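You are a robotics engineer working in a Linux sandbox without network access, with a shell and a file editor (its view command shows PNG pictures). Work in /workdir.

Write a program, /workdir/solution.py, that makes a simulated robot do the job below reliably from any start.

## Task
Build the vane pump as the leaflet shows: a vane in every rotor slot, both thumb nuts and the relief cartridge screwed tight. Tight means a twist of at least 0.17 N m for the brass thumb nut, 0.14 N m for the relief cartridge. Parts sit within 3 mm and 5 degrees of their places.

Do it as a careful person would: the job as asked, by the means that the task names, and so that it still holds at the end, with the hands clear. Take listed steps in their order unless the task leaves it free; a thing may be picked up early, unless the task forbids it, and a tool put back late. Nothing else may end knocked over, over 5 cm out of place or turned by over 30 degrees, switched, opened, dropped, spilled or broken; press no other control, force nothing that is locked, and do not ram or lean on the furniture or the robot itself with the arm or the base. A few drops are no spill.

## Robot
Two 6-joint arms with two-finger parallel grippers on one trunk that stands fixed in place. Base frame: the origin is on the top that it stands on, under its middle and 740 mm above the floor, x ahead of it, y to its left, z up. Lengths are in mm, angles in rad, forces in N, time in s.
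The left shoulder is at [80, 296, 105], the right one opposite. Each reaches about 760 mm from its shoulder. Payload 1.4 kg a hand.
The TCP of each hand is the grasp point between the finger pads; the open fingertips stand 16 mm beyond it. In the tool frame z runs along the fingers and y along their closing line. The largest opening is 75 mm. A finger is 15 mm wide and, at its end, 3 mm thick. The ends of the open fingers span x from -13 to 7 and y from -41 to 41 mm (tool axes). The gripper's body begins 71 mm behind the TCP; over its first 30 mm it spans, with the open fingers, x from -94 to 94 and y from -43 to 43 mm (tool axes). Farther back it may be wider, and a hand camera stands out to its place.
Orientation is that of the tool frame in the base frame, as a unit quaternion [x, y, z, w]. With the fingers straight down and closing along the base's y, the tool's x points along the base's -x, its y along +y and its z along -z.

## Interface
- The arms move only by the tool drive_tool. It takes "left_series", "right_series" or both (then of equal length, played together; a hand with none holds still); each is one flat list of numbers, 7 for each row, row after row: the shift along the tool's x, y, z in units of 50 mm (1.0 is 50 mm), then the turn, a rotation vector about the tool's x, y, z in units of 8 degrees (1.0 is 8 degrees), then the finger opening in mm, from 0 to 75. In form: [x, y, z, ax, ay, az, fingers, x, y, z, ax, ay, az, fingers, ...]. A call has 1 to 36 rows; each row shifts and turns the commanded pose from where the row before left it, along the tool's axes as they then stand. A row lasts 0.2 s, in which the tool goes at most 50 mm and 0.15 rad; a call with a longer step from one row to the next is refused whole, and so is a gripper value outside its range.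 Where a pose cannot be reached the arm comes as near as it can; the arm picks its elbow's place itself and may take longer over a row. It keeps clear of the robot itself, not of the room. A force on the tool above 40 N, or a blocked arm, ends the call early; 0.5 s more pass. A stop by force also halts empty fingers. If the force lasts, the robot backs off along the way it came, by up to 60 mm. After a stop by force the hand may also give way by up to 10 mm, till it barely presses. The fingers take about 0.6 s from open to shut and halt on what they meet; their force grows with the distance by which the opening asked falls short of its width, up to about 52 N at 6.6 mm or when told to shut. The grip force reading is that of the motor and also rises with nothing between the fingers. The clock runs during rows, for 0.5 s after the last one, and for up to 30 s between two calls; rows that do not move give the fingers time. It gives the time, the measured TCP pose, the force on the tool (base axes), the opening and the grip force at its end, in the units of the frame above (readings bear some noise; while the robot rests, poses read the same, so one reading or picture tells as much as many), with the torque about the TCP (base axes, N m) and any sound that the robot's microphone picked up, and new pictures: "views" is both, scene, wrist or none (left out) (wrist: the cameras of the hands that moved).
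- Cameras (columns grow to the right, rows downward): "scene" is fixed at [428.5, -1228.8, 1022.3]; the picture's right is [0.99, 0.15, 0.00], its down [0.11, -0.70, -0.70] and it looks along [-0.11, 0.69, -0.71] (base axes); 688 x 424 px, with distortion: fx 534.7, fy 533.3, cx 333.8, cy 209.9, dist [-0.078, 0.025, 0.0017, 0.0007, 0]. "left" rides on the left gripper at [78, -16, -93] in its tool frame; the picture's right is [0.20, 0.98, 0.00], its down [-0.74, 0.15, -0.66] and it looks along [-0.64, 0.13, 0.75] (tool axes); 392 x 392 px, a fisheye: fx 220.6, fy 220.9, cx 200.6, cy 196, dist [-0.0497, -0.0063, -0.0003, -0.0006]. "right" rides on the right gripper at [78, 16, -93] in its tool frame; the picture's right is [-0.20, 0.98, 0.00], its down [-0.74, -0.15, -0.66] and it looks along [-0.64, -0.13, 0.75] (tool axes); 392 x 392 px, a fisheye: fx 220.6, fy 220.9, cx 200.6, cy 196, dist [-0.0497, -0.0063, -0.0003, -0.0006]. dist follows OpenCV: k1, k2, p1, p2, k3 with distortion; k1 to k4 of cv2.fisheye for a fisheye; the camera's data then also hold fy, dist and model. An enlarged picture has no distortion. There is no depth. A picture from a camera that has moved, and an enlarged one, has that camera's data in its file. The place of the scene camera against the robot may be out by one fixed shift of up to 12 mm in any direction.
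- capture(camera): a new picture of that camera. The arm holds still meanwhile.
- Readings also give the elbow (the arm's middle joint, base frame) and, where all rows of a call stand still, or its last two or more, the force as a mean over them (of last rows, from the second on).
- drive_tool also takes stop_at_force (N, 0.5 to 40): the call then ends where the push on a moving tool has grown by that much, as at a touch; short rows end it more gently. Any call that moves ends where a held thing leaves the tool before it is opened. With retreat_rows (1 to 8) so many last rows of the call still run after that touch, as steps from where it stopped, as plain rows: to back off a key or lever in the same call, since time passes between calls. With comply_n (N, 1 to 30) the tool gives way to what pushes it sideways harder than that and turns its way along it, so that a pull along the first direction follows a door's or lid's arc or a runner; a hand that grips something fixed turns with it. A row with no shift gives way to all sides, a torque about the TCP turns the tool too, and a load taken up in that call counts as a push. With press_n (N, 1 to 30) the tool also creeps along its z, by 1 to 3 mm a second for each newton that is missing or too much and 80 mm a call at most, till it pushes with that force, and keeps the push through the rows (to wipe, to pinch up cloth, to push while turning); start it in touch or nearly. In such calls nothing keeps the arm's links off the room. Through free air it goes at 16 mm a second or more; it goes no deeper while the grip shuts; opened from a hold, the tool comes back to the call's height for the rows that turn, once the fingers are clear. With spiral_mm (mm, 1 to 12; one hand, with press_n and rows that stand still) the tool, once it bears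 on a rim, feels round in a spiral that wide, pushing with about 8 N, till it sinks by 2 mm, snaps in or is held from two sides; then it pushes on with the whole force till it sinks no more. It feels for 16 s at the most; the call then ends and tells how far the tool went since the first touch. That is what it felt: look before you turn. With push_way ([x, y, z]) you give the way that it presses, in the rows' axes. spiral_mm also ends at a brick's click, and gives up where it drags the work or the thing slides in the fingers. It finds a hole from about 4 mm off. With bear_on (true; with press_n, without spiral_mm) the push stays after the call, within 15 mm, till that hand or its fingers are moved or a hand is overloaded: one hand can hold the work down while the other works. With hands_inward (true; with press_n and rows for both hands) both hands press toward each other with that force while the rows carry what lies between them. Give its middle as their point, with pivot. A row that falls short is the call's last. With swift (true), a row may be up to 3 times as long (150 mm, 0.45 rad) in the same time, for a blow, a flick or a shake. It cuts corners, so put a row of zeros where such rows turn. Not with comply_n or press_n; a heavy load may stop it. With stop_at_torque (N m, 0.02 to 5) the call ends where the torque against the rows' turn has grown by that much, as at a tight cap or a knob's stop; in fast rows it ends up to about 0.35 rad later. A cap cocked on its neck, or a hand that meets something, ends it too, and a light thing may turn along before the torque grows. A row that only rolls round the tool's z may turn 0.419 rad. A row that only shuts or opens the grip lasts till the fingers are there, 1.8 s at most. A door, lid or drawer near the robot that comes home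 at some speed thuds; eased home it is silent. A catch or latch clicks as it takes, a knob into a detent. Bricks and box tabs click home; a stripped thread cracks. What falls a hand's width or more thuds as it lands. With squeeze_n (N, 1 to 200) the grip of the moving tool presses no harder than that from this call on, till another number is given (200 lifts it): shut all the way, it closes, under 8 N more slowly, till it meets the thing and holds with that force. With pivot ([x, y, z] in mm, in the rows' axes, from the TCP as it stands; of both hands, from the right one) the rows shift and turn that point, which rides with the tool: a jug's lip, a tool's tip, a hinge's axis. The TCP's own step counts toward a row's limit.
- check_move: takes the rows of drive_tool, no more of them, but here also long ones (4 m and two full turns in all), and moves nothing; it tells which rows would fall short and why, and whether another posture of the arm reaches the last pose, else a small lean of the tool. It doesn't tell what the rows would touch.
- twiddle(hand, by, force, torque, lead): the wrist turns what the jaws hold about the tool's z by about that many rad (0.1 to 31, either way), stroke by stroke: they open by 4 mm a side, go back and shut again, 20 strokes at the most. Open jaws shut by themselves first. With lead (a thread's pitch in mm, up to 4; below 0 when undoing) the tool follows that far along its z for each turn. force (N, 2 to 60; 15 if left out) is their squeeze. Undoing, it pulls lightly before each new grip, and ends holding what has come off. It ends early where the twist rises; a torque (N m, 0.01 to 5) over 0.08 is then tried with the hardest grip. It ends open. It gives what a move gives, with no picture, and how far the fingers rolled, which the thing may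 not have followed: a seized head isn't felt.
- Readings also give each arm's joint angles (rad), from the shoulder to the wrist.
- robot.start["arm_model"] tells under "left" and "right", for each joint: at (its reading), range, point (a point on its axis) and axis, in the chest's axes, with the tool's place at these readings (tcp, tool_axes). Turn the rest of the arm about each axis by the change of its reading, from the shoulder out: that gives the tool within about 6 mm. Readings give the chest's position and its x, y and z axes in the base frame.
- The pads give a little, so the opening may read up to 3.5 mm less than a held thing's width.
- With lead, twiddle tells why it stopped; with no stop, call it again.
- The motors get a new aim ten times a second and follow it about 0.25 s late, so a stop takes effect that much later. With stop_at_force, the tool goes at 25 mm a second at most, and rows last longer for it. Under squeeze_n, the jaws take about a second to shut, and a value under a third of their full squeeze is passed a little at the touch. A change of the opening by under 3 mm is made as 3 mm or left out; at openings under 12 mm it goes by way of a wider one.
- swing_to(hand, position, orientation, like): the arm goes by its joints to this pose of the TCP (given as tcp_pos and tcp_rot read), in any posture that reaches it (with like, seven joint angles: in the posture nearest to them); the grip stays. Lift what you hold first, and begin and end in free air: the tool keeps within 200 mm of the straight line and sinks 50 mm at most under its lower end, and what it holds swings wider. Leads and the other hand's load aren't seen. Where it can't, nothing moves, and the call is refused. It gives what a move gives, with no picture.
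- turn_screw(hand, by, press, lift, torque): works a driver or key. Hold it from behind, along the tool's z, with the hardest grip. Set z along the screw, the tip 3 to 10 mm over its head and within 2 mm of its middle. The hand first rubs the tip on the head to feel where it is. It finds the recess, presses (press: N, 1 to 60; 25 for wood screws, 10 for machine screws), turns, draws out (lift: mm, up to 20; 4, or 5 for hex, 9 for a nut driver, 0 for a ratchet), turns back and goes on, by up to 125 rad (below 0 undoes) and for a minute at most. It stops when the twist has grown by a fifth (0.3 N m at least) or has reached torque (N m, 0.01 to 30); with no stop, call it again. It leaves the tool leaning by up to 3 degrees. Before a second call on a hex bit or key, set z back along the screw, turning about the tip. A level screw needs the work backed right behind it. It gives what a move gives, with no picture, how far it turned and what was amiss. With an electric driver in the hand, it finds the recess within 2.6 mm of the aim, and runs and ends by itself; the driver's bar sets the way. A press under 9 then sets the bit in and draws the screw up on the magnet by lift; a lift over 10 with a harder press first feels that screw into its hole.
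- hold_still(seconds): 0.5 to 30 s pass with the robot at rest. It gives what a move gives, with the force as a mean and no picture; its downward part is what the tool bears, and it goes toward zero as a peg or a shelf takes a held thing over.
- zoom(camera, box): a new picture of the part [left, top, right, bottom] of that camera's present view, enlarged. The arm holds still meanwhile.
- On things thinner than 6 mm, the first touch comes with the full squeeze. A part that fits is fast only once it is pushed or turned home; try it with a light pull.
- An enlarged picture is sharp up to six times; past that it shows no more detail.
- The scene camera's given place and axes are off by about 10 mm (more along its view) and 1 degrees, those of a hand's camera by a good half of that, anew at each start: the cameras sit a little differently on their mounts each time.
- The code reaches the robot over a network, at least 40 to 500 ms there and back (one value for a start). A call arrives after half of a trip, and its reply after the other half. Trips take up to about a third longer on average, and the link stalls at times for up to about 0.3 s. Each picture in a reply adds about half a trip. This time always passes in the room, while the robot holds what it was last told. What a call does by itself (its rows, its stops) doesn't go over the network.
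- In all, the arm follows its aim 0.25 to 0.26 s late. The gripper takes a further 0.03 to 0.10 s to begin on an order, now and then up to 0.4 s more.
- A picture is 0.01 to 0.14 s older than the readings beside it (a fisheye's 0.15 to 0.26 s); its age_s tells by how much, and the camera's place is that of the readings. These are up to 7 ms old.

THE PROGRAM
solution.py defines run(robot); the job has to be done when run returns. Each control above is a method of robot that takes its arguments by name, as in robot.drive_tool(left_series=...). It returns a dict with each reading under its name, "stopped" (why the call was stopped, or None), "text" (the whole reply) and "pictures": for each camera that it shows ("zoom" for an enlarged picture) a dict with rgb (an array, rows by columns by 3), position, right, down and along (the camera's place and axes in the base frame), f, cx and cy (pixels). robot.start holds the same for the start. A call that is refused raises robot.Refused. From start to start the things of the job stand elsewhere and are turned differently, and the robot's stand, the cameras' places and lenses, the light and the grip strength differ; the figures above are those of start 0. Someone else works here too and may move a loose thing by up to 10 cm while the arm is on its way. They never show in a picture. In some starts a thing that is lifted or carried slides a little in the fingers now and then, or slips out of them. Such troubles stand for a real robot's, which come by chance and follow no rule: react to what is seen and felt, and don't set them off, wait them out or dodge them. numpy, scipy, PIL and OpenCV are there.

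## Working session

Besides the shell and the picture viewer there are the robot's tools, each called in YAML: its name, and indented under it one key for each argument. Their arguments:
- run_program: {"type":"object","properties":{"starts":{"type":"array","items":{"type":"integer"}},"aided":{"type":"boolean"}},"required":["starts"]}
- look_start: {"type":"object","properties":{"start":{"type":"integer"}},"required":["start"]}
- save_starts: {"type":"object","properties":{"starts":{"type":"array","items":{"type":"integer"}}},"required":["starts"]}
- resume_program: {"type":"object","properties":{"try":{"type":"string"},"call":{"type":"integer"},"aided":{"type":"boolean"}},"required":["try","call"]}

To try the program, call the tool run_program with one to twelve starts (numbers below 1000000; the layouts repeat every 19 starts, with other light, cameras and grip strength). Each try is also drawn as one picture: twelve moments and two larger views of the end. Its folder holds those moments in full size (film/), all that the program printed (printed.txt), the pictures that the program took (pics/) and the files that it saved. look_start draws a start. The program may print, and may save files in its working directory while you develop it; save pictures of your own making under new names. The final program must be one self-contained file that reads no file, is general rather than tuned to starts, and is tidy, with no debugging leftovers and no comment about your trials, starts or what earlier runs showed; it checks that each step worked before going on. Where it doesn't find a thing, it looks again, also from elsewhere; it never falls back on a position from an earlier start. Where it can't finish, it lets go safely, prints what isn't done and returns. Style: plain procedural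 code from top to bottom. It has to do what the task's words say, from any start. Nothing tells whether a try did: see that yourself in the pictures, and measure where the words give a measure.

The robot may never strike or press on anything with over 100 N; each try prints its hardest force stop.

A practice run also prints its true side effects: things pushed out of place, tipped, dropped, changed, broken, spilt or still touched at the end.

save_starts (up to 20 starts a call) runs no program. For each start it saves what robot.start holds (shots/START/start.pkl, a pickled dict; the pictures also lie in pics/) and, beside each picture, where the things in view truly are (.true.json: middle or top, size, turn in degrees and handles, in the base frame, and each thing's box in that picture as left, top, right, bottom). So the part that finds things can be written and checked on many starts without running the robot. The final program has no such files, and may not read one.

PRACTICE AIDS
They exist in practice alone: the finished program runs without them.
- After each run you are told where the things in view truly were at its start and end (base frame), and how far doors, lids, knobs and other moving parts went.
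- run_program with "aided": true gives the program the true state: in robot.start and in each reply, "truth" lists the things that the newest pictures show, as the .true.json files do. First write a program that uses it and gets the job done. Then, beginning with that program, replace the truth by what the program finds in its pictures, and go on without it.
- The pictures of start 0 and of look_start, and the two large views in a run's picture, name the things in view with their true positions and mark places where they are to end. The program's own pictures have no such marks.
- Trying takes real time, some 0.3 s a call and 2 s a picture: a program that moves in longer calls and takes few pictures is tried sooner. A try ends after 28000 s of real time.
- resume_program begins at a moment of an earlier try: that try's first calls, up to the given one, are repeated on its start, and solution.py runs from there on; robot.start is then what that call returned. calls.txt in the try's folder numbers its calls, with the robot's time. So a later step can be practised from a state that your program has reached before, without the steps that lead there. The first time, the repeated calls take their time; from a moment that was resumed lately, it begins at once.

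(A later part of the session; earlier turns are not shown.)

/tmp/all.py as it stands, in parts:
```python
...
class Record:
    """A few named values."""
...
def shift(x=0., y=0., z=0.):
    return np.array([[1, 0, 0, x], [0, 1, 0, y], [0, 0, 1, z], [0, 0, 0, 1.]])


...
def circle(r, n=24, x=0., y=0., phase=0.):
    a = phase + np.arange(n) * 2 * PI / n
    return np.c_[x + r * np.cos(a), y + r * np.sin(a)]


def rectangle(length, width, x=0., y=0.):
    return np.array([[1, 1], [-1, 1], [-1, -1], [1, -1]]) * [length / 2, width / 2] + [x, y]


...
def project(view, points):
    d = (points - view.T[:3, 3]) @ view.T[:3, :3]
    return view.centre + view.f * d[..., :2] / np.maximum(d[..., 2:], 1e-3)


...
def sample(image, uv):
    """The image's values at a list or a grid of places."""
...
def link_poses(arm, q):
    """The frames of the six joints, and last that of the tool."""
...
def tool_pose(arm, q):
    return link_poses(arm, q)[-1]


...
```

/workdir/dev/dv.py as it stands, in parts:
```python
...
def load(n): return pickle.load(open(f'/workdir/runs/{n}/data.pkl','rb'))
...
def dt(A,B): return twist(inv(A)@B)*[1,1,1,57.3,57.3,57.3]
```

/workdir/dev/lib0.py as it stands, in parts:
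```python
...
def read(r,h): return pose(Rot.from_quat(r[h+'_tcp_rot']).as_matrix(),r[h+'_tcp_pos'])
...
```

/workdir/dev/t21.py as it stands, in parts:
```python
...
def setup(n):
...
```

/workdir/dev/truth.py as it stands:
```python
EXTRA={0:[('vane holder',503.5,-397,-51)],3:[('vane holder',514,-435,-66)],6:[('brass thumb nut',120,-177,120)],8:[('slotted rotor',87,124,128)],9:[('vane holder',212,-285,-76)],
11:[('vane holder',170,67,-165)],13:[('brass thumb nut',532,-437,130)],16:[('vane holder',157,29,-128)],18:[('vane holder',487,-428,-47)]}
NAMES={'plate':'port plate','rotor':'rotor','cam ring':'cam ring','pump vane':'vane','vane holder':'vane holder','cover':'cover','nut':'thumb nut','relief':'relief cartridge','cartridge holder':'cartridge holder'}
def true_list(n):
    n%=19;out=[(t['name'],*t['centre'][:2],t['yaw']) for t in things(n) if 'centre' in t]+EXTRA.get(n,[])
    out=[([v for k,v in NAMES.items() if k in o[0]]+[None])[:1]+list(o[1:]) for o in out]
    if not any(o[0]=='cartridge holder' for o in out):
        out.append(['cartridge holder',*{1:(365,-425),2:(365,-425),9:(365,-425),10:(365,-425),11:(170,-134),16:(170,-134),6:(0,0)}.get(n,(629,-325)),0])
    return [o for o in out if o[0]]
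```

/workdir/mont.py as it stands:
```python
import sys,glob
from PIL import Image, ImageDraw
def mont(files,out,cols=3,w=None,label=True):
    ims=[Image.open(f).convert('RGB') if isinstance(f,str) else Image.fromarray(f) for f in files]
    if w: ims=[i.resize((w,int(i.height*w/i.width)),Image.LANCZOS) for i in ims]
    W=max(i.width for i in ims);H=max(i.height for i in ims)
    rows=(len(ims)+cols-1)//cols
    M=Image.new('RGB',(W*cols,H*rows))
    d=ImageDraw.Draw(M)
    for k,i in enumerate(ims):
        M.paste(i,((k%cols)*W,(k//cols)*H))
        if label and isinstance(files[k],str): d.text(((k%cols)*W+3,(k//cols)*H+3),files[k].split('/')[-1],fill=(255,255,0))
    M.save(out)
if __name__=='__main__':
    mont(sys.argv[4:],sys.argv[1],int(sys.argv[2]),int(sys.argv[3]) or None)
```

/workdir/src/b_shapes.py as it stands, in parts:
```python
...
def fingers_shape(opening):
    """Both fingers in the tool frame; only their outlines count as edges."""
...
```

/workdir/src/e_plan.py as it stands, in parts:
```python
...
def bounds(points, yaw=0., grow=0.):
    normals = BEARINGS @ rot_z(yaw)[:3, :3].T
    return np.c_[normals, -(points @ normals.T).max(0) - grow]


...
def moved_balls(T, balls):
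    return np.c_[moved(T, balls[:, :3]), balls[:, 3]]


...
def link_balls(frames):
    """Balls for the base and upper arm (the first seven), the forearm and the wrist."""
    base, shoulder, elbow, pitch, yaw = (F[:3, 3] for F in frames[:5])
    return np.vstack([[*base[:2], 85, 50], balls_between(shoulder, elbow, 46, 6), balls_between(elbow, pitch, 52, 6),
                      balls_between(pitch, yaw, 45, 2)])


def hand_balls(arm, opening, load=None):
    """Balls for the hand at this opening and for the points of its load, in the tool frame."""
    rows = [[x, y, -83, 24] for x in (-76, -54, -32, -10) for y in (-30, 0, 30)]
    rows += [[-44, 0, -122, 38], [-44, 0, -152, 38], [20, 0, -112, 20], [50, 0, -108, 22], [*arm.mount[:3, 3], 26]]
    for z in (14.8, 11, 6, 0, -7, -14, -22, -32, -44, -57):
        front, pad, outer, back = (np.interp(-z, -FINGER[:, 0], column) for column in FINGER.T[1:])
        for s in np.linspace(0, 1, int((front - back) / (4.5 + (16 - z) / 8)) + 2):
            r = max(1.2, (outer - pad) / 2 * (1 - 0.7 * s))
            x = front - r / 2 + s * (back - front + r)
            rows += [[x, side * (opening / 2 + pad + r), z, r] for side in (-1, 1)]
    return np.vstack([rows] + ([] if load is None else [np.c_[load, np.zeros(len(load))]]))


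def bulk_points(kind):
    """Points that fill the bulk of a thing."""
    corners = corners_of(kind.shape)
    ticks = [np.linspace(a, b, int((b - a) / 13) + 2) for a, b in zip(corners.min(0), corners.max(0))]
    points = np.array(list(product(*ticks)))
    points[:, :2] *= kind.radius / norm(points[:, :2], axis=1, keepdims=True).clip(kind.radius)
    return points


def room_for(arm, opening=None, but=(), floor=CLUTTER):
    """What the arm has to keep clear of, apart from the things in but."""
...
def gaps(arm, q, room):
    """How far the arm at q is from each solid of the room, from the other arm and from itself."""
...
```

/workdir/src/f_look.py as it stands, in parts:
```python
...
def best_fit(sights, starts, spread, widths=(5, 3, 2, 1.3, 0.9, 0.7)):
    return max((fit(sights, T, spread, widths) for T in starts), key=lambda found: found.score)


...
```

run_program:
  starts: [8]

```text
start 8: the program ran to its end; ended at 135 s after 338 calls; force stops 0; side effects: none; picture: runs/026_start8/film.png
truly, at the start (base frame, mm): bronze port plate middle [241.0, -266.0, 4.0], turned -114.0 degrees; cam ring middle [422.0, -19.0, 12.0], turned 36.0 degrees; pump vane middle [433.0, -247.0, 16.0], turned 53.0 degrees; pump vane middle [465.0, -271.0, 16.0], turned 53.0 degrees; pump vane middle [497.0, -295.0, 16.0], turned 53.0 degrees; pump vane middle [529.0, -319.0, 16.0], turned 53.0 degrees; pump vane middle [457.0, -215.0, 16.0], turned 53.0 degrees; pump vane middle [489.0, -239.0, 16.0], turned 53.0 degrees; pump vane middle [521.0, -263.0, 16.0], turned 53.0 degrees; pump vane middle [553.0, -287.0, 16.0], turned 53.0 degrees; clear pump cover middle [201.0, 19.0, 6.0], turned 25.0 degrees; brass thumb nut middle [316.0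, -455.0, 7.0], turned -163.0 degrees; brass thumb nut middle [402.0, -300.0, 7.0], turned -160.0 degrees; relief cartridge middle [706.0, -328.0, 13.0], turned -133.0 degrees; vane holder middle [493.0, -267.0, 6.0], turned -37.0 degrees; cartridge holder middle [629.0, -325.0, 9.0], turned -45.0 degrees
truly, at the end (base frame, mm): bronze port plate middle [241.0, -266.0, 4.0], turned -114.0 degrees; cam ring middle [422.0, -19.0, 12.0], turned 36.0 degrees; slotted rotor middle [87.0, 124.0, 12.0], turned 128.0 degrees; pump vane middle [433.0, -247.0, 16.0], turned 53.0 degrees; pump vane middle [465.0, -271.0, 16.0], turned 53.0 degrees; pump vane middle [497.0, -295.0, 16.0], turned 53.0 degrees; pump vane middle [529.0, -319.0, 16.0], turned 53.0 degrees; pump vane middle [457.0, -215.0, 16.0], turned 53.0 degrees; pump vane middle [489.0, -239.0, 16.0], turned 53.0 degrees; pump vane middle [521.0, -263.0, 16.0], turned 53.0 degrees; pump vane middle [553.0, -287.0, 16.0], turned 53.0 degrees; clear pump cover middle [201.0, 19.0, 6.0], turned 25.0 degrees; brass thumb nut middle [316.0, -455.0, 7.0], turned -163.0 degrees; brass thumb nut middle [402.0, -300.0, 7.0], turned -160.0 degrees; relief cartridge middle [706.0, -328.0, 13.0], turned -133.0 degrees; vane holder middle [493.0, -267.0, 6.0], turned -37.0 degrees
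```

```bash
cd /workdir; cut -c1-200 runs/026_start8/log.txt | head -12; cat > dev/t30.py <<'E'
exec(open('/workdir/dev/t21.py').read().split("if __name__")[0])
setup(8);R=world.arms[1];L=world.arms[0];world.things=[]
res,L.read,R.mount=pickle.load(open('/workdir/runs/026_start8/probe.pkl','rb'))
room=room_for(R,75,(),0)
rows=[]
for q,why in res:
    F=link_poses(R,q);g=gaps(R,q,room)
    links,hand=link_balls(F),moved_balls(F[6],room.hand);balls=np.r_[links,hand]
    d=(balls[:,:3]@room.planes[:3]+room.planes[3]).reshape(len(balls),-1,len(BEARINGS)).max(2)-balls[:,3:]
    go=norm(balls[:,None,:3]-room.other[:,:3],axis=2)-balls[:,3:]-room.other[:,3]
    rows.append((why[19:],g[1],d[2:,1].argmin()+2,g[2],g[4],np.unravel_index(go.argmin(),go.shape),F[6][:3,3],q))
if __name__=='__main__':
  for r in sorted(rows,key=lambda r:(r[0],r[1] if 'body' in r[0] else r[4]))[::2]: print(r[0],'%.0f b%d plate %.0f other %.0f'%r[1:5],*r[5],r[6].round(),r[7])
E
python dev/t30.py
```

```text
  21.6 8 None every row is in reach [-0.36 -0.79  2.71  0.65  0.2  -1.45]
  21.6 59 None every row is in reach [-0.06 -0.86  2.6   0.81  0.34  1.72]
  21.6 61 None every row is in reach [-0.04 -0.4   2.22  1.14  0.31  1.83]
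  69.0 (np.float64(0.3811503465467301), array([-0.17, -0.58,  2.43,  0.31, -1.35, -0.16]))
  88.7 (np.float64(0.5980782405392303), array([-1.73, -0.7 ,  2.41,  0.96,  1.11, -0.62]))
 117.8 (np.float64(0.6736773728239163), array([ 0.02, -0.53,  2.89, -0.71, -1.44,  1.03]))
 134.5 cpu 5.293311555
the other arm 42 b7 plate 37 other -64 31 2 [171. 247.  58.] [ 1.29  1.09  0.48  1.38  0.02 -1.82]
the other arm -12 b9 plate 16 other -51 15 2 [148. 229.  66.] [ 1.48  0.82  0.94  0.98 -0.03  0.94]
the other arm 47 b8 plate 65 other -43 33 1 [147. 272. 107.] [ 1.26  0.98  0.6   1.    0.39 -0.75]
the other arm -18 b9 plate 49 other -39 17 3 [148. 235.  98.] [ 1.5   0.74  1.01  0.82 -0.35 -0.19]
the other arm -4 b9 plate 66 other -34 17 3 [117. 219. 107.] [ 1.46  0.61  1.17  0.76  0.   -0.07]
the other arm 19 b9 plate 49 other -31 33 0 [128. 224.  90.] [ 1.37  0.59  1.29  0.66  0.04 -0.76]
the other arm 16 b8 plate 6 other -31 121 1 [112. 218.  50.] [ 1.38  0.88  0.88  1.18  0.02 -1.47]
the other arm 23 b8 plate 50 other -28 17 1 [221. 260.  28.] [ 1.36  0.87  1.08  0.6  -0.04  0.82]
the other arm 17 b8 plate 15 other -25 17 2 [ 87. 189.  64.] [ 1.37  1.    0.63  1.36  0.33 -0.41]
the other arm -13 b9 plate 28 other -19 132 0 [152. 205.  43.] [ 1.48  0.77  1.12  1.06 -0.02  1.76]
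the other arm -45 b9 plate 48 other -11 12 7 [ 45. 149.  90.] [1.59 0.73 0.95 1.47 0.3  1.69]
the other arm -56 b9 plate 87 other -10 12 7 [-1. 84. 92.] [1.64 0.67 1.08 1.42 0.3  0.34]
the robot's body -100 b10 plate 50 other 33 12 7 [23. 97. 39.] [1.77 0.55 1.47 1.13 0.   1.37]
the robot's body -96 b11 plate 116 other 62 14 7 [-76. 132. 108.] [1.86 0.37 1.49 0.89 0.31 1.34]
the robot's body -94 b11 plate 50 other 66 134 0 [-48. 119.  26.] [1.79 0.4  1.76 0.59 0.31 1.04]
the robot's body -92 b9 plate 72 other 9 12 7 [-23. 102.  33.] [ 1.85  0.76  1.14  1.26 -0.3  -0.47]
the robot's body -91 b11 plate 22 other -4 32 0 [ 27. 187.  56.] [ 1.75  0.37  1.87  0.31 -0.06  1.76]
the robot's body -88 b10 plate 80 other 31 12 7 [  8. 101. 106.] [1.81 0.49 1.28 1.36 0.   1.69]
the robot's body -85 b10 plate 119 other 43 17 4 [-130.  146.   88.] [ 1.87  0.5   1.41  0.83  0.04 -1.35]
the robot's body -84 b10 plate 35 other 27 12 7 [ 35. 116.  53.] [ 1.85  0.65  1.33  1.23 -0.29  1.43]
the robot's body -83 b9 plate 74 other -11 12 7 [-7. 92. 67.] [1.76 0.69 1.12 1.33 0.   0.15]
the robot's body -83 b11 plate 65 other 18 32 0 [ 42. 150.  92.] [ 1.84  0.43  1.57  0.81 -0.38  1.4 ]
the robot's body -81 b10 plate 42 other 29 32 0 [-23. 179.  70.] [ 1.85  0.49  1.52  0.74 -0.04  1.57]
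the robot's body -80 b12 plate 86 other 70 38 0 [ 30. 101.  91.] [ 1.76  0.09  1.99  0.46 -0.07  0.98]
the robot's body -78 b10 plate 136 other 34 12 7 [-3. 39. 88.] [ 1.73  0.46  1.41  1.28 -0.   -0.19]
the robot's body -74 b9 plate 45 other -5 12 5 [16. 99. 23.] [1.69 0.73 1.24 1.18 0.   0.09]
the robot's body -70 b31 plate 96 other 26 12 7 [48. 72. 82.] [ 1.56  0.56  1.28  1.3  -0.   -0.41]
the robot's body -68 b9 plate 60 other -15 12 5 [ 20. 104.  47.] [ 1.66  0.74  1.12  1.28 -0.   -0.05]
the robot's body -66 b10 plate 19 other -28 50 0 [ 68. 199.  60.] [ 1.66  0.55  1.45  0.74 -0.04  1.53]
the robot's body -63 b15 plate 207 other 164 12 7 [ 48. -51. 107.] [ 1.59 -0.04  1.92  1.28  0.3   1.37]
the robot's body -63 b31 plate 106 other 124 39 0 [99. 47. 63.] [ 1.33  0.06  2.06  0.63  0.05 -0.99]
the robot's body -60 b25 plate 140 other 104 17 4 [ -6.  47. 109.] [ 1.65 -0.09  2.07  0.56  0.06 -0.71]
the robot's body -58 b16 plate 192 other 147 12 7 [ 49. -41.  94.] [1.57 0.03 1.9  1.22 0.3  1.19]
the robot's body -58 b31 plate 85 other 78 17 0 [85. 43. 28.] [ 1.42  0.46  1.65  1.04 -0.   -0.62]
the robot's body -56 b10 plate 65 other 45 12 5 [75. 68. 22.] [1.62 0.52 1.57 1.05 0.   0.9 ]
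the robot's body -55 b30 plate 130 other 123 135 3 [38. 35. 99.] [ 1.49  0.06  1.89  0.99  0.03 -1.53]
the robot's body -53 b31 plate 147 other 162 135 0 [ 81. -10.  35.] [ 1.35  0.13  2.05  0.96 -0.   -1.52]
the robot's body -52 b11 plate 44 other 36 15 3 [ 42. 131.  53.] [ 1.62  0.28  1.86  0.4  -0.01  0.09]
the robot's body -48 b11 plate 110 other 78 12 7 [-3. 45. 58.] [ 1.6   0.35  1.7   0.94  0.33 -0.02]
the robot's body -45 b31 plate 87 other 66 17 3 [118.  80.  82.] [ 1.51  0.24  1.74  0.78 -0.33 -0.52]
the robot's body -45 b30 plate 109 other 117 33 0 [61. 51. 76.] [ 1.41 -0.04  2.16  0.63  0.06 -1.71]
the robot's body -43 b12 plate 98 other 92 17 0 [42. 58. 21.] [ 1.58  0.21  2.03  0.5   0.02 -0.28]
the robot's body -41 b10 plate 72 other 42 12 7 [20. 77. 53.] [ 1.57  0.51  1.47  1.16 -0.   -1.08]
the robot's body -37 b26 plate 139 other 97 17 3 [47. 23. 66.] [ 1.56  0.19  1.84  0.91  0.01 -0.38]
the robot's body -35 b135 plate 198 other 194 135 4 [ 30. -37. 107.] [ 1.5  -0.19  2.08  1.05  0.04 -1.35]
the robot's body -32 b31 plate 92 other 97 17 0 [48. 50. 49.] [ 1.36  0.46  1.64  1.11  0.29 -1.03]
the robot's body -31 b12 plate 85 other 93 15 2 [91. 77. 30.] [ 1.56  0.12  2.17  0.25 -0.04  0.44]
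the robot's body -28 b10 plate 11 other 1 118 0 [130. 186.  32.] [ 1.53  0.53  1.62  0.6  -0.04  1.68]
the robot's body -24 b11 plate 65 other 61 15 2 [49. 86. 28.] [1.51 0.3  1.89 0.58 0.33 0.55]
the robot's body -22 b31 plate 68 other 100 123 0 [153.  88.  36.] [ 1.41  0.18  2.08  0.3  -0.34 -0.71]
the robot's body -19 b33 plate 193 other 214 39 0 [ 41. -46.  70.] [ 1.42 -0.37  2.41  0.71  0.09 -1.27]
the robot's body -19 b15 plate 215 other 211 12 7 [100. -90.  23.] [ 1.58 -0.1   2.34  0.91  0.    1.28]
the robot's body -19 b135 plate 218 other 230 17 3 [ 30. -71.  64.] [ 1.49 -0.28  2.32  0.9   0.04 -1.26]
the robot's body -3 b32 plate 92 other 104 31 3 [64. 46. 25.] [ 1.3   0.4   1.83  0.99  0.29 -1.54]
the robot's body 4 b9 plate 30 other -9 31 3 [ 84. 159.  73.] [ 1.42  0.75  1.    1.39 -0.   -1.7 ]
the robot's body 16 b10 plate 21 other 2 69 0 [132. 190.  53.] [ 1.38  0.51  1.55  0.48  0.02 -0.41]
the robot's body 19 b10 plate 18 other 1 69 0 [137. 195.  50.] [ 1.37  0.53  1.52  0.49  0.02 -0.42]
the robot's body 44 b31 plate 19 other 20 41 0 [108. 162.  42.] [ 1.26  0.59  1.51  0.71  0.37 -0.95]
```

```bash
cd /workdir; cat > dev/t31.py <<'E'
exec(open('/workdir/dev/dv.py').read())
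out=pickle.load(open('/workdir/runs/026_start8/hand.pkl','rb'));ims=[]
for v,H,w,m in out:
    v=Record(rgb=cv2.imdecode(v['rgb'],1),T=v['T'],f=v['f'],centre=v['centre'],edges=None)
    v.rgb=((v.rgb/255.)**0.55*255).astype(np.uint8)
    ims.append(cv2.resize(v.rgb,(500,int(500*v.rgb.shape[0]/v.rgb.shape[1]))));print(v.rgb.shape,(inv(H)@v.T)[:3,3])
from PIL import Image
Hh=max(i.shape[0] for i in ims);ims=[np.pad(i,((0,Hh-i.shape[0]),(0,0),(0,0))) for i in ims]
Image.fromarray(np.vstack([np.hstack(ims[k:k+3]) for k in (0,3,6)])).save('/workdir/v/a.png')
E
python dev/t31.py
```

```text
(392, 392, 3) [-16.3  278.92 -41.78]
(392, 392, 3) [-14.   278.12 -42.07]
(420, 688, 3) [  192.39 -1190.58  -751.73]
(392, 392, 3) [-333.41   12.   -111.58]
(392, 392, 3) [-333.59   11.72 -110.7 ]
(420, 688, 3) [1198.66  198.24 -730.63]
(392, 392, 3) [302.66 -23.44 -37.13]
(392, 392, 3) [303.05 -24.05 -37.13]
(420, 688, 3) [-1198.4   -205.38  -725.03]
```

View /workdir/v/a.png

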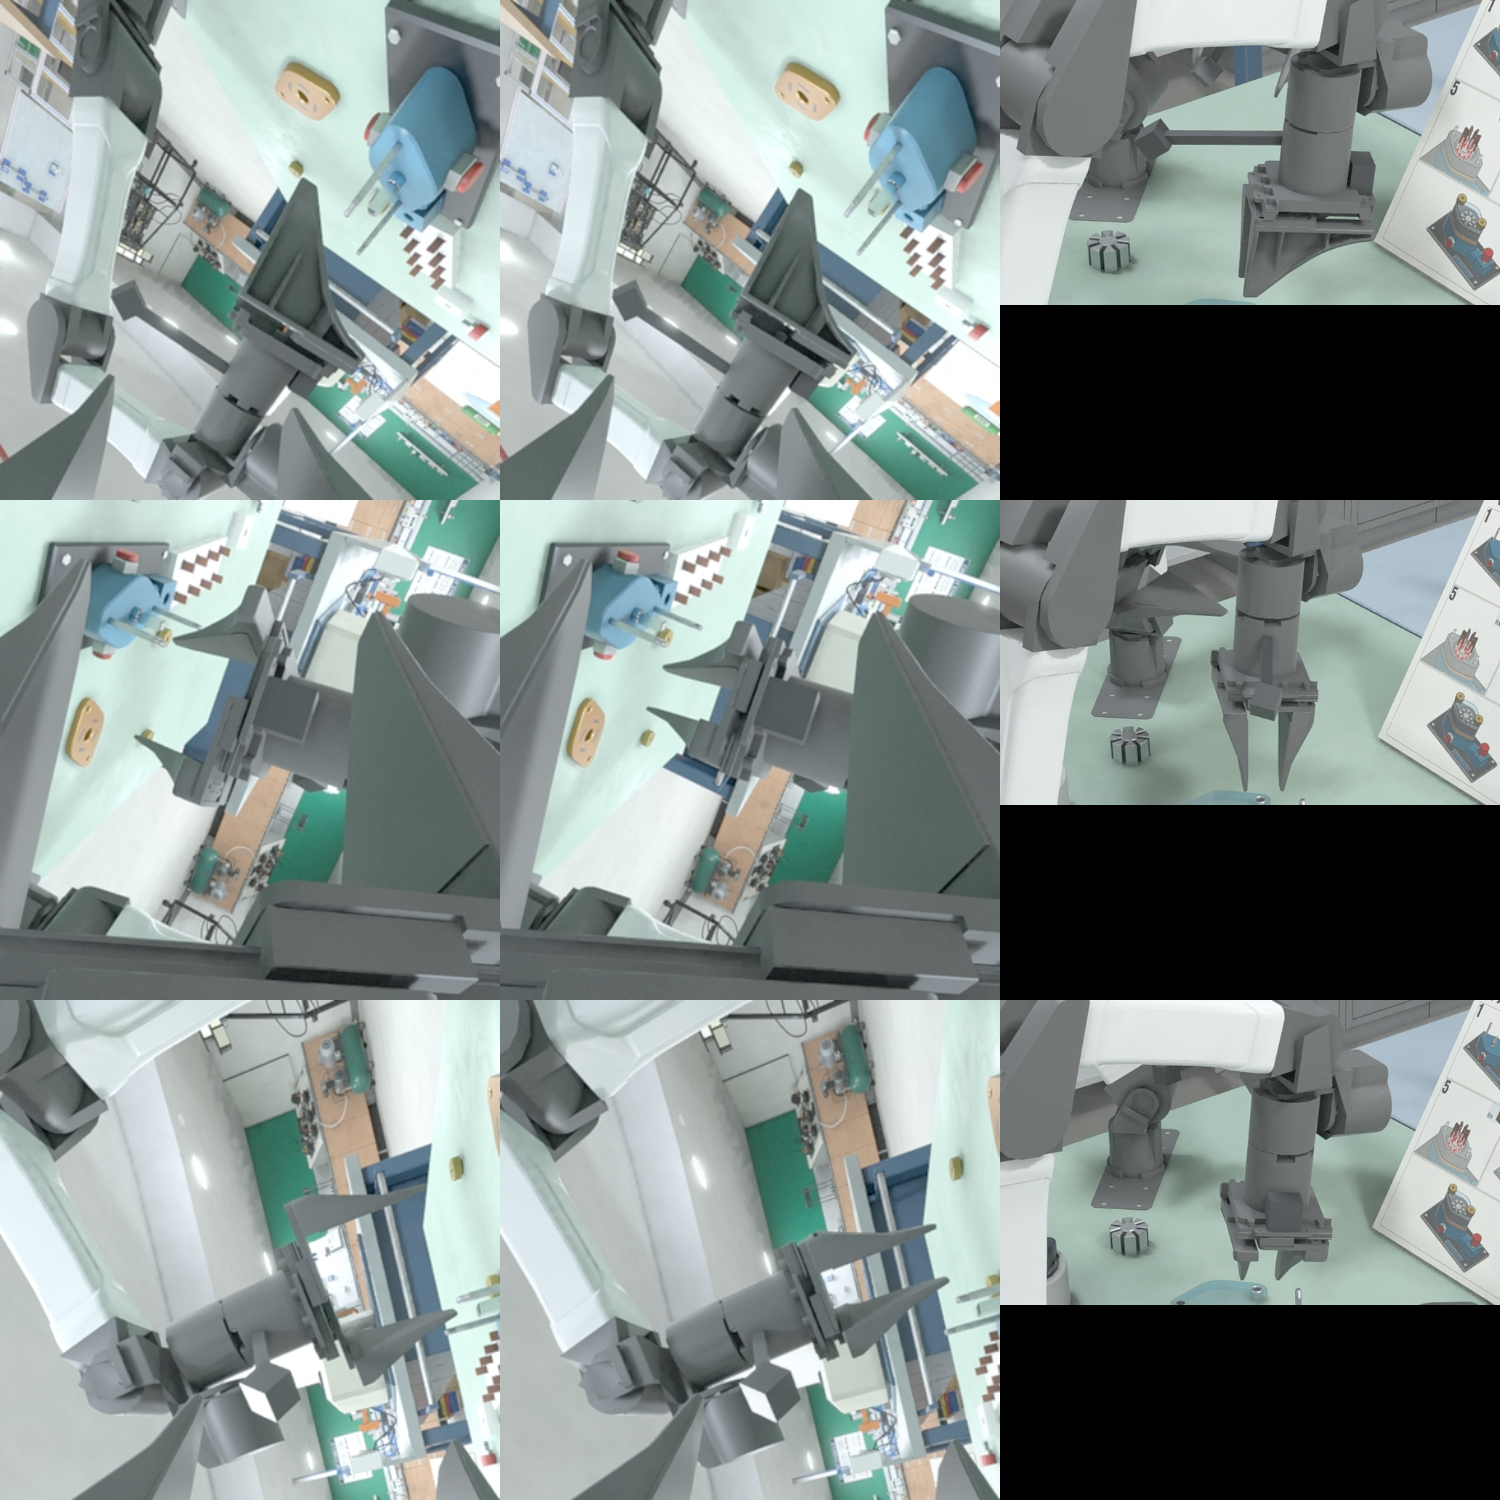

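```bash
cd /workdir; cat > dev/t31.py <<'E'
exec(open('/workdir/dev/dv.py').read())
from PIL import Image
out=pickle.load(open('/workdir/runs/026_start8/hand.pkl','rb'));ims=[]
def plane(v,H,o,a,b,ra,rb,g=0.3):
    A,B=np.meshgrid(np.arange(*ra,g),np.arange(*rb,g))
    P=o+A[...,None]*a+B[...,None]*b
    im=sample(v.rgb,project(v,P@H[:3,:3].T+H[:3,3]));im=((im/255.)**0.55*255).astype(np.uint8)
    for x in range(-200,200,20):
        if ra[0]<x<ra[1]: i=int((x-ra[0])/g);im[::4,i]=(255,0,0);cv2.putText(im,str(x),(i+2,12),0,.4,(0,0,255))
        if rb[0]<x<rb[1]: j=int((x-rb[0])/g);im[j,::4]=(255,0,0);cv2.putText(im,str(x),(2,j-2),0,.4,(0,0,255))
    return im
X,Y,Z=np.eye(3)
for k,o,a,ra in ((1,Y*17,X,(-130,110)),(0,Y*40,X,(-130,110)),(3,-X*95,Y,(-120,120)),(6,X*5,Y,(-120,120))):
    v,H,w,m=out[k];v=Record(rgb=cv2.imdecode(v['rgb'],1),T=v['T'],f=v['f'],centre=v['centre'],edges=None)
    sh=fingers_shape(w)
    f=best_fit([(v,sh,())],[H@shift(*d) for d in product((-10,0,10),repeat=3)],(15,15,15,.06,.06,.06),(10,7,5,3,2,1.3,.9));print(f.score,dt(H,f.T),w,m[:3,3])
    im=plane(v,f.T,o,a,Z,ra,(-170,30));ims.append(im)
Image.fromarray(np.vstack([np.hstack(ims[k:k+2]) for k in (0,2)])).save('/workdir/v/a.png')
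E
python dev/t31.py
```

```text
0.48289604899471056 [-6.26 -2.72  2.89  0.5   7.26  0.97] 30.5 [ 82.36  17.49 -95.53]
0.5015486775416866 [-7.21 -5.47  3.09  1.13  8.03  0.22] 75.0 [ 82.36  17.49 -95.53]
0.45071026592625474 [34.65 -8.29 17.99 -2.02  2.26 -1.73] 75.0 [ 82.36  17.49 -95.53]
0.3805204301385667 [-28.98  11.43  10.35   7.51  -1.88   1.44] 75.0 [ 82.36  17.49 -95.53]
```

View /workdir/v/a.png

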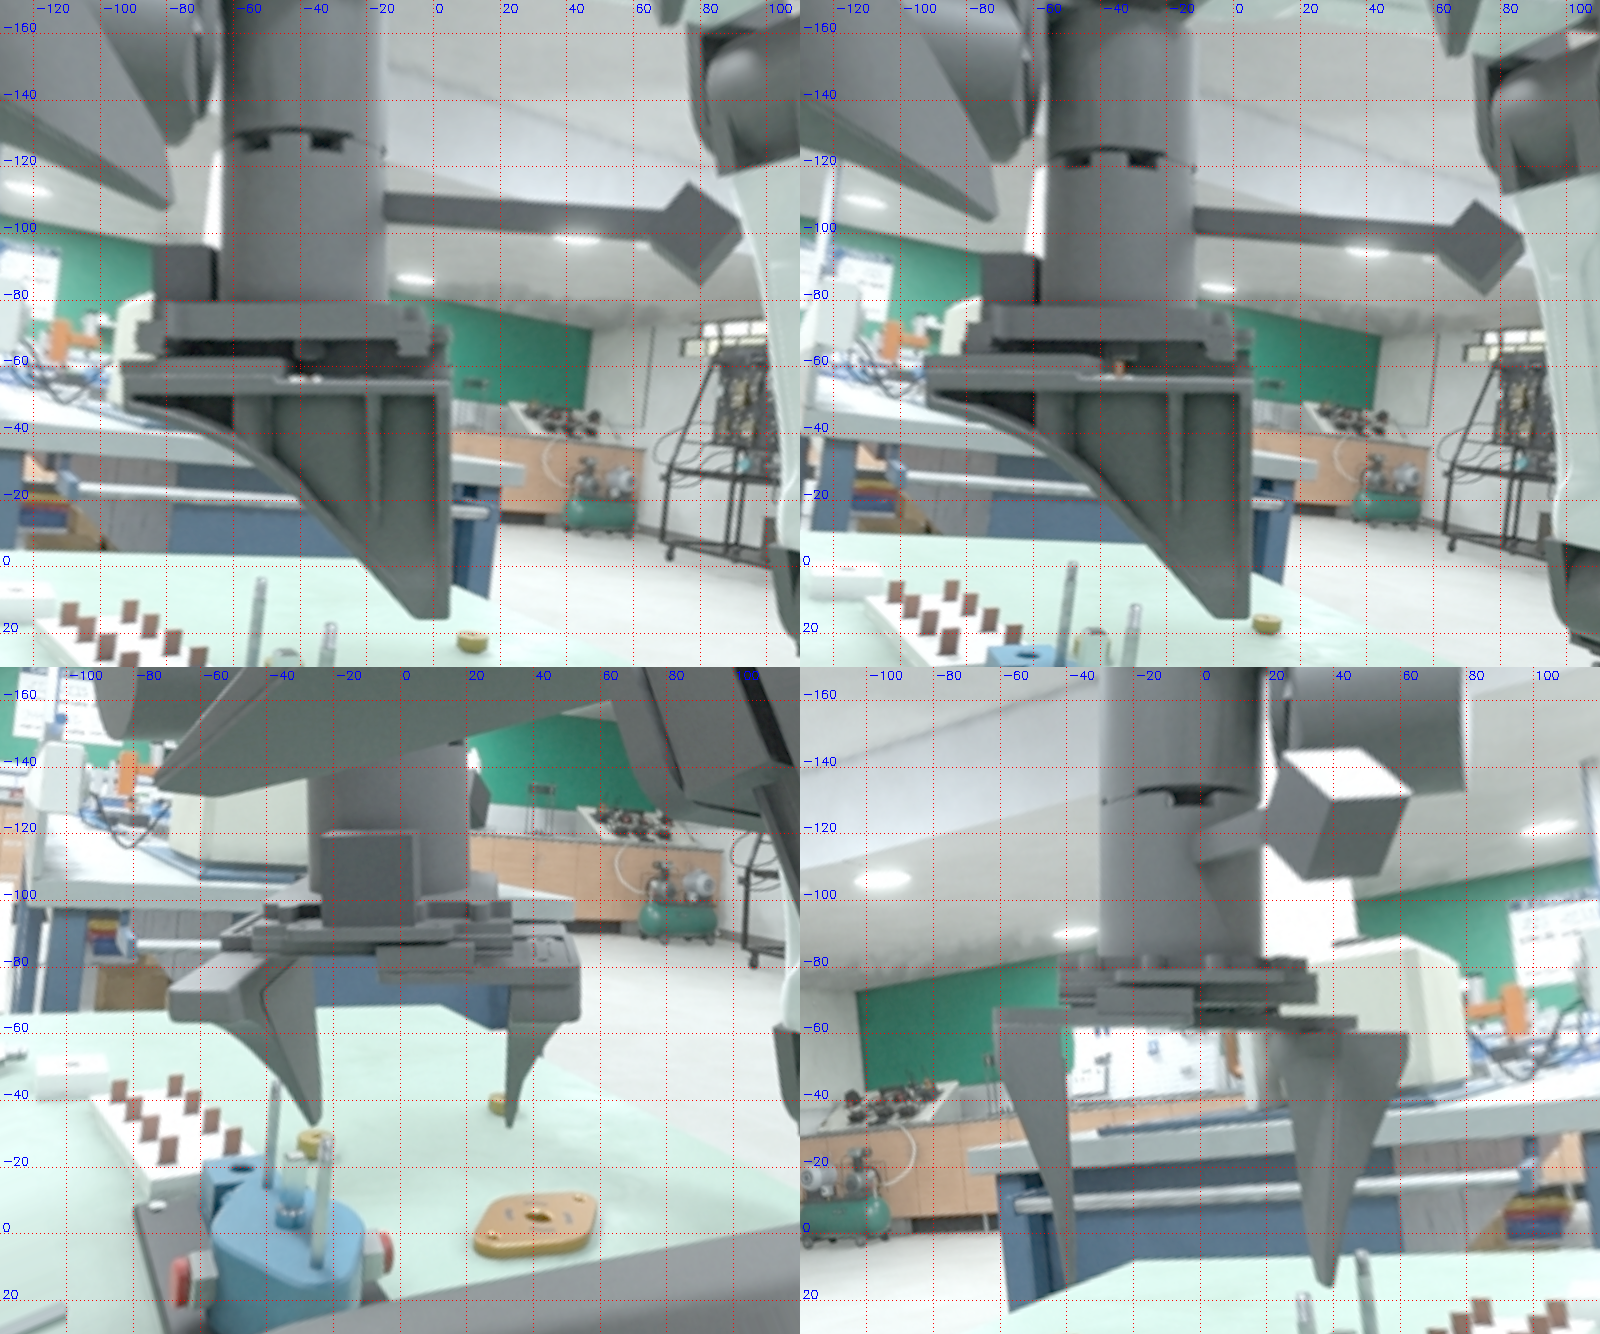

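```bash
cd /workdir; python - <<'E'
import re
p='src/e_plan.py';s=open(p).read()
a=s.index("def hand_balls");b=s.index("def bulk_points")
s=s[:a]+'''def hand_balls(arm, opening, load=None):
    """Balls for the hand's body (the first 17), the fingers at this opening and the points of a load, in the tool frame."""
    rows = [[x, y, -76, 20] for x in (-74, -53, -32, -11) for y in (-27, 0, 27)]
    rows += [[-48, 0, -112, 40], [-44, 0, -152, 38], [15, 0, -106, 20], [50, 0, -102, 20], [*arm.mount[:3, 3], 24]]
    finger = [[x, y, -55, 8] for x in np.linspace(-88, 0, 9) for y in (7, 19)] + [[-66, 11, -46, 8]]
    for z in (14.8, 11, 6, 0, -7, -14, -22, -32, -43):
        front, pad, outer, back = (np.interp(-z, -FINGER[:, 0], column) for column in FINGER.T[1:])
        for s in np.linspace(0, 1, int((front - back) / (4.5 + (16 - z) / 8)) + 2):
            r = max(1.2, (outer - pad) / 2 * (1 - 0.3 * s))
            finger.append([front - r / 2 + s * (back - front + r), pad + r, z, r])
    rows += [[x, side * (opening / 2 + y), z, r] for (x, y, z, r), side in product(finger, (-1, 1))]
    return np.vstack([rows] + ([] if load is None else [np.c_[load, np.zeros(len(load))]]))


'''+s[b:]
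open(p,'w').write(s)
E
cat > dev/t30.py <<'E'
exec(open('/workdir/dev/t21.py').read().split("if __name__")[0])
setup(8);R=world.arms[1];L=world.arms[0];world.things=[]
res,L.read,R.mount=pickle.load(open('/workdir/runs/026_start8/probe.pkl','rb'))
res+=[(np.array(q),'the arm would meet stall') for q in ([1.481,0.71,1.052,1.259,-0.01,-1.153],[1.409,0.838,0.996,1.277,-0.022,-0.909],[1.37,.74,1.25,1.25,.16,-.94])]
room=room_for(R,75,(),0);print(len(room.hand))
rows=[]
def boxd(b,h): 
    d=np.maximum(abs(b[:,:3]-[60,300,0])-h,0);return norm(d,axis=1)-b[:,3]
for q,why in res:
    F=link_poses(R,q);g=gaps(R,q,room)
    links,hand=link_balls(F),moved_balls(F[6],room.hand);balls=np.r_[links,hand]
    d=boxd(balls,[36,100,1]);k=d.argmin()
    if g[1]>-35: rows.append((why[19:],g[1],g[2],g[4],d[k],k,balls[k].round(),F[6][:3,3].round(),q))
for r in sorted(rows,key=lambda r:(r[0],r[2])): print(r[0],'mast %.0f plate %.0f other %.0f box %.0f'%r[1:5],*r[5:])
E
python dev/t30.py
```

```text
157
stall mast 10 plate 1 other -0 box 23 77 [ 89. 185.  20.   1.] [102. 148.  34.] [ 1.41  0.84  1.    1.28 -0.02 -0.91]
stall mast 19 plate 29 other 35 box 55 131 [ 93. 153.  35.   3.] [ 79. 102.  26.] [ 1.37  0.74  1.25  1.25  0.16 -0.94]
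stall mast -14 plate 38 other -7 box 63 71 [ 46. 194.  66.   1.] [ 62. 157.  76.] [ 1.48  0.71  1.05  1.26 -0.01 -1.15]
the other arm mast 16 plate 6 other -32 box 31 70 [105. 183.  28.   1.] [112. 218.  50.] [ 1.38  0.88  0.88  1.18  0.02 -1.47]
the other arm mast 18 plate 6 other -32 box 26 70 [118. 198.  17.   1.] [111. 222.  51.] [ 1.38  0.56  1.53  0.45  0.05 -1.14]
the other arm mast -11 plate 7 other -44 box 34 87 [122. 195.  24.   1.] [153. 213.  46.] [ 1.47  0.74  1.17  0.83 -0.03  1.01]
the other arm mast -33 plate 11 other -12 box 39 76 [110. 196.  38.   1.] [114. 157.  53.] [1.55 0.79 1.01 1.34 0.   1.53]
the other arm mast 17 plate 15 other -42 box 45 76 [117. 178.  36.   1.] [ 87. 189.  64.] [ 1.37  1.    0.63  1.36  0.33 -0.41]
the other arm mast -12 plate 16 other -48 box 45 77 [119. 212.  41.   1.] [148. 229.  66.] [ 1.48  0.82  0.94  0.98 -0.03  0.94]
the other arm mast 19 plate 17 other -44 box 45 70 [119. 244.  42.   1.] [125. 267.  76.] [ 1.36  0.69  1.25  0.6   0.05 -1.47]
the other arm mast -1 plate 20 other -32 box 43 98 [139. 189.  12.   3.] [139. 227.  26.] [ 1.44  0.74  1.25  0.76 -0.31 -1.36]
the other arm mast -13 plate 27 other -37 box 55 96 [133. 243.  43.   2.] [152. 205.  43.] [ 1.48  0.77  1.12  1.06 -0.02  1.76]
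the other arm mast -31 plate 32 other -41 box 60 77 [ 74. 153.  40.   1.] [107. 170.  60.] [ 1.54  0.76  1.02  1.15 -0.01  0.77]
the other arm mast 18 plate 36 other -51 box 65 72 [142. 187.  47.   1.] [109. 185.  72.] [1.37 1.03 0.5  1.44 0.32 0.11]
the other arm mast 42 plate 37 other -62 box 61 70 [148. 219.  37.   1.] [171. 247.  58.] [ 1.29  1.09  0.48  1.38  0.02 -1.82]
the other arm mast 23 plate 41 other -34 box 70 47 [135. 245.  68.   8.] [221. 260.  28.] [ 1.36  0.87  1.08  0.6  -0.04  0.82]
the other arm mast -27 plate 45 other -55 box 70 71 [ 95. 214.  73.   1.] [117. 231. 104.] [ 1.54  0.6   1.23  0.71 -0.04  0.86]
the other arm mast 19 plate 49 other -31 box 77 70 [148. 204.  60.   1.] [128. 224.  90.] [ 1.37  0.59  1.29  0.66  0.04 -0.76]
the other arm mast -18 plate 49 other -53 box 77 71 [118. 255.  76.   1.] [148. 235.  98.] [ 1.5   0.74  1.01  0.82 -0.35 -0.19]
the other arm mast 47 plate 65 other -43 box 94 70 [160. 254.  71.   1.] [147. 272. 107.] [ 1.26  0.98  0.6   1.    0.39 -0.75]
the other arm mast -4 plate 66 other -57 box 91 71 [ 78. 230.  94.   1.] [117. 219. 107.] [ 1.46  0.61  1.17  0.76  0.   -0.07]
the robot's body mast 18 plate -2 other -22 box 24 71 [106. 232.  25.   1.] [130. 199.  34.] [ 1.36  0.94  0.8   1.19  0.01 -0.79]
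the robot's body mast -2 plate -1 other -12 box 24 71 [ 94. 184.  21.   1.] [132. 179.  40.] [ 1.44  0.49  1.63  0.43 -0.01  0.15]
the robot's body mast 5 plate 2 other 11 box 20 77 [ 77. 186.  17.   1.] [ 84. 145.  23.] [ 1.42  0.61  1.43  0.9   0.02 -1.07]
the robot's body mast -28 plate 11 other -11 box 39 76 [122. 227.  32.   1.] [130. 186.  32.] [ 1.53  0.53  1.62  0.6  -0.04  1.68]
the robot's body mast -19 plate 13 other -22 box 40 35 [ 75. 172.  40.   8.] [193. 180.  31.] [ 1.5   0.71  1.36  0.73 -0.37  1.13]
the robot's body mast -24 plate 14 other -22 box 42 76 [120. 234.  38.   1.] [134. 195.  45.] [ 1.51  0.69  1.24  1.01 -0.02  1.83]
the robot's body mast 25 plate 15 other -6 box 42 71 [ 79. 181.  41.   1.] [120. 183.  49.] [1.35 0.52 1.56 0.49 0.35 0.24]
the robot's body mast 19 plate 18 other -6 box 44 71 [104. 220.  46.   1.] [137. 195.  50.] [ 1.37  0.53  1.52  0.49  0.02 -0.42]
the robot's body mast 46 plate 19 other 20 box 44 77 [ 98. 202.  47.   1.] [108. 162.  42.] [ 1.26  0.59  1.51  0.71  0.37 -0.95]
the robot's body mast 16 plate 21 other -7 box 46 71 [ 98. 214.  48.   1.] [132. 190.  53.] [ 1.38  0.51  1.55  0.48  0.02 -0.41]
the robot's body mast 4 plate 30 other -7 box 55 71 [ 90. 198.  58.   1.] [ 84. 159.  73.] [ 1.42  0.75  1.    1.39 -0.   -1.7 ]
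the robot's body mast -24 plate 63 other 42 box 82 96 [ 74. 120.  27.   2.] [49. 86. 28.] [1.51 0.3  1.89 0.58 0.33 0.55]
the robot's body mast -20 plate 68 other 91 box 87 71 [133. 124.  28.   1.] [153.  88.  36.] [ 1.41  0.18  2.08  0.3  -0.34 -0.71]
the robot's body mast -30 plate 70 other 83 box 101 35 [126. 132.  81.   8.] [48. 50. 49.] [ 1.36  0.46  1.64  1.11  0.29 -1.03]
the robot's body mast -31 plate 84 other 81 box 104 76 [124. 103.  31.   1.] [91. 77. 30.] [ 1.56  0.12  2.17  0.25 -0.04  0.44]
the robot's body mast -11 plate 86 other 118 box 110 76 [124. 104.  51.   1.] [137.  65.  45.] [ 1.51 -0.02  2.4   0.17 -0.09  1.85]
the robot's body mast -3 plate 92 other 104 box 113 89 [68. 86. 18.  2.] [64. 46. 25.] [ 1.3   0.4   1.83  0.99  0.29 -1.54]
the robot's body mast -17 plate 101 other 104 box 119 71 [62. 82. 24.  1.] [61. 42. 39.] [ 1.44  0.3   1.82  1.02 -0.   -1.59]
the robot's body mast -34 plate 129 other 93 box 157 35 [ 29. 113. 141.   8.] [47. 23. 66.] [ 1.56  0.19  1.84  0.91  0.01 -0.38]
the robot's body mast -24 plate 134 other 136 box 158 76 [127.  60.  69.   1.] [124.  18.  68.] [ 1.54 -0.09  2.21  0.62 -0.06  1.38]
the robot's body mast -22 plate 193 other 211 box 216 34 [ 31. -11.  78.   8.] [100. -90.  23.] [ 1.58 -0.1   2.34  0.91  0.    1.28]
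the robot's body mast -19 plate 193 other 212 box 215 77 [41. -4. 72.  1.] [ 41. -46.  70.] [ 1.42 -0.37  2.41  0.71  0.09 -1.27]
the robot's body mast -34 plate 198 other 185 box 219 77 [ 30.   4. 101.   1.] [ 30. -37. 107.] [ 1.5  -0.19  2.08  1.05  0.04 -1.35]
the robot's body mast -20 plate 200 other 212 box 222 77 [40. -2. 94.  1.] [ 41. -43.  85.] [ 1.39 -0.54  2.53  0.57  0.14 -1.25]
the robot's body mast -23 plate 216 other 216 box 235 77 [ 27. -30.  57.   1.] [ 30. -71.  64.] [ 1.49 -0.28  2.32  0.9   0.04 -1.26]
```

```bash
cd /workdir; cat > dev/t30.py <<'E'
exec(open('/workdir/dev/t21.py').read().split("if __name__")[0])
setup(8);R=world.arms[1];L=world.arms[0];world.things=[]
res,L.read,R.mount=pickle.load(open('/workdir/runs/026_start8/probe.pkl','rb'))
res=[(q-[12/norm(tool_pose(R,q)[:2,3]-R.base[:2]),0,0,0,0,0],w) for q,w in res]
res+=[(np.array(q),'the arm would meet stall') for q in ([1.481,0.71,1.052,1.259,-0.01,-1.153],[1.409,0.838,0.996,1.277,-0.022,-0.909],[1.37,.74,1.25,1.25,.16,-.94])]
room=room_for(R,75,(),0)
for a,b,z0,r,z1 in ((110,240,26,70,110),(110,240,45,50,110),(110,240,35,60,130),(120,250,30,70,100)):
  P=bounds(np.r_[np.c_[rectangle(a,b,60,300),np.full(4,z0)],np.c_[circle(r,x=60,y=300),np.full(24,z1)]])
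  rows=[]
  for q,why in res:
    F=link_poses(R,q);g=gaps(R,q,room)
    balls=np.r_[link_balls(F),moved_balls(F[6],room.hand)]
    d=((balls[:,:3]@P[:,:3].T+P[:,3]).max(1)-balls[:,3]).min()
    rows.append((min(d,g[1],g[4]),why[19:],g[1],d,g[4],F[6][:3,3].round(),q))
  print(a,b,z0,r,z1)
  for r in sorted(rows,key=lambda r:-r[0])[:8]: print(r[1],'mast %.0f plate %.0f other %.0f'%r[2:5],*r[5:])
E
python dev/t30.py
```

```text
110 240 26 70 110
stall mast 19 plate 15 other 35 [ 79. 102.  26.] [ 1.37  0.74  1.25  1.25  0.16 -0.94]
the robot's body mast 7 plate 84 other 105 [76. 46. 25.] [ 1.26  0.4   1.83  0.99  0.29 -1.54]
the robot's body mast 33 plate 1 other -2 [132. 181.  49.] [1.32 0.52 1.56 0.49 0.35 0.24]
the robot's body mast -2 plate 79 other 124 [149.  62.  45.] [ 1.48 -0.02  2.4   0.17 -0.09  1.85]
the robot's body mast -6 plate 191 other 211 [ 53. -42.  85.] [ 1.34 -0.54  2.53  0.57  0.14 -1.25]
the robot's body mast -7 plate 182 other 212 [ 53. -45.  70.] [ 1.38 -0.37  2.41  0.71  0.09 -1.27]
the robot's body mast 12 plate -7 other 16 [ 96. 144.  23.] [ 1.4   0.61  1.43  0.9   0.02 -1.07]
the robot's body mast 50 plate -8 other 25 [120. 160.  42.] [ 1.24  0.59  1.51  0.71  0.37 -0.95]
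110 240 45 50 110
the robot's body mast 7 plate 76 other 105 [76. 46. 25.] [ 1.26  0.4   1.83  0.99  0.29 -1.54]
stall mast 19 plate 5 other 35 [ 79. 102.  26.] [ 1.37  0.74  1.25  1.25  0.16 -0.94]
the robot's body mast -2 plate 79 other 124 [149.  62.  45.] [ 1.48 -0.02  2.4   0.17 -0.09  1.85]
the robot's body mast -6 plate 182 other 211 [ 53. -42.  85.] [ 1.34 -0.54  2.53  0.57  0.14 -1.25]
the robot's body mast -7 plate 182 other 212 [ 53. -45.  70.] [ 1.38 -0.37  2.41  0.71  0.09 -1.27]
the robot's body mast -8 plate 182 other 212 [112. -92.  23.] [ 1.52 -0.1   2.34  0.91  0.    1.28]
the robot's body mast 26 plate -8 other 6 [149. 193.  50.] [ 1.35  0.53  1.52  0.49  0.02 -0.42]
the robot's body mast 33 plate -8 other -2 [132. 181.  49.] [1.32 0.52 1.56 0.49 0.35 0.24]
110 240 35 60 130
stall mast 19 plate 10 other 35 [ 79. 102.  26.] [ 1.37  0.74  1.25  1.25  0.16 -0.94]
the robot's body mast 7 plate 81 other 105 [76. 46. 25.] [ 1.26  0.4   1.83  0.99  0.29 -1.54]
the robot's body mast -2 plate 79 other 124 [149.  62.  45.] [ 1.48 -0.02  2.4   0.17 -0.09  1.85]
the robot's body mast 33 plate -4 other -2 [132. 181.  49.] [1.32 0.52 1.56 0.49 0.35 0.24]
the robot's body mast -6 plate 186 other 211 [ 53. -42.  85.] [ 1.34 -0.54  2.53  0.57  0.14 -1.25]
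the robot's body mast -7 plate 182 other 212 [ 53. -45.  70.] [ 1.38 -0.37  2.41  0.71  0.09 -1.27]
the robot's body mast -8 plate 182 other 212 [112. -92.  23.] [ 1.52 -0.1   2.34  0.91  0.    1.28]
the robot's body mast 12 plate -9 other 16 [ 96. 144.  23.] [ 1.4   0.61  1.43  0.9   0.02 -1.07]
120 250 30 70 100
stall mast 19 plate 8 other 35 [ 79. 102.  26.] [ 1.37  0.74  1.25  1.25  0.16 -0.94]
the robot's body mast 7 plate 78 other 105 [76. 46. 25.] [ 1.26  0.4   1.83  0.99  0.29 -1.54]
the robot's body mast -2 plate 73 other 124 [149.  62.  45.] [ 1.48 -0.02  2.4   0.17 -0.09  1.85]
the robot's body mast 33 plate -6 other -2 [132. 181.  49.] [1.32 0.52 1.56 0.49 0.35 0.24]
the robot's body mast -6 plate 185 other 211 [ 53. -42.  85.] [ 1.34 -0.54  2.53  0.57  0.14 -1.25]
the robot's body mast -7 plate 177 other 212 [ 53. -45.  70.] [ 1.38 -0.37  2.41  0.71  0.09 -1.27]
the robot's body mast -8 plate 177 other 212 [112. -92.  23.] [ 1.52 -0.1   2.34  0.91  0.    1.28]
the robot's body mast -10 plate 57 other 98 [164.  85.  36.] [ 1.38  0.18  2.08  0.3  -0.34 -0.71]
```

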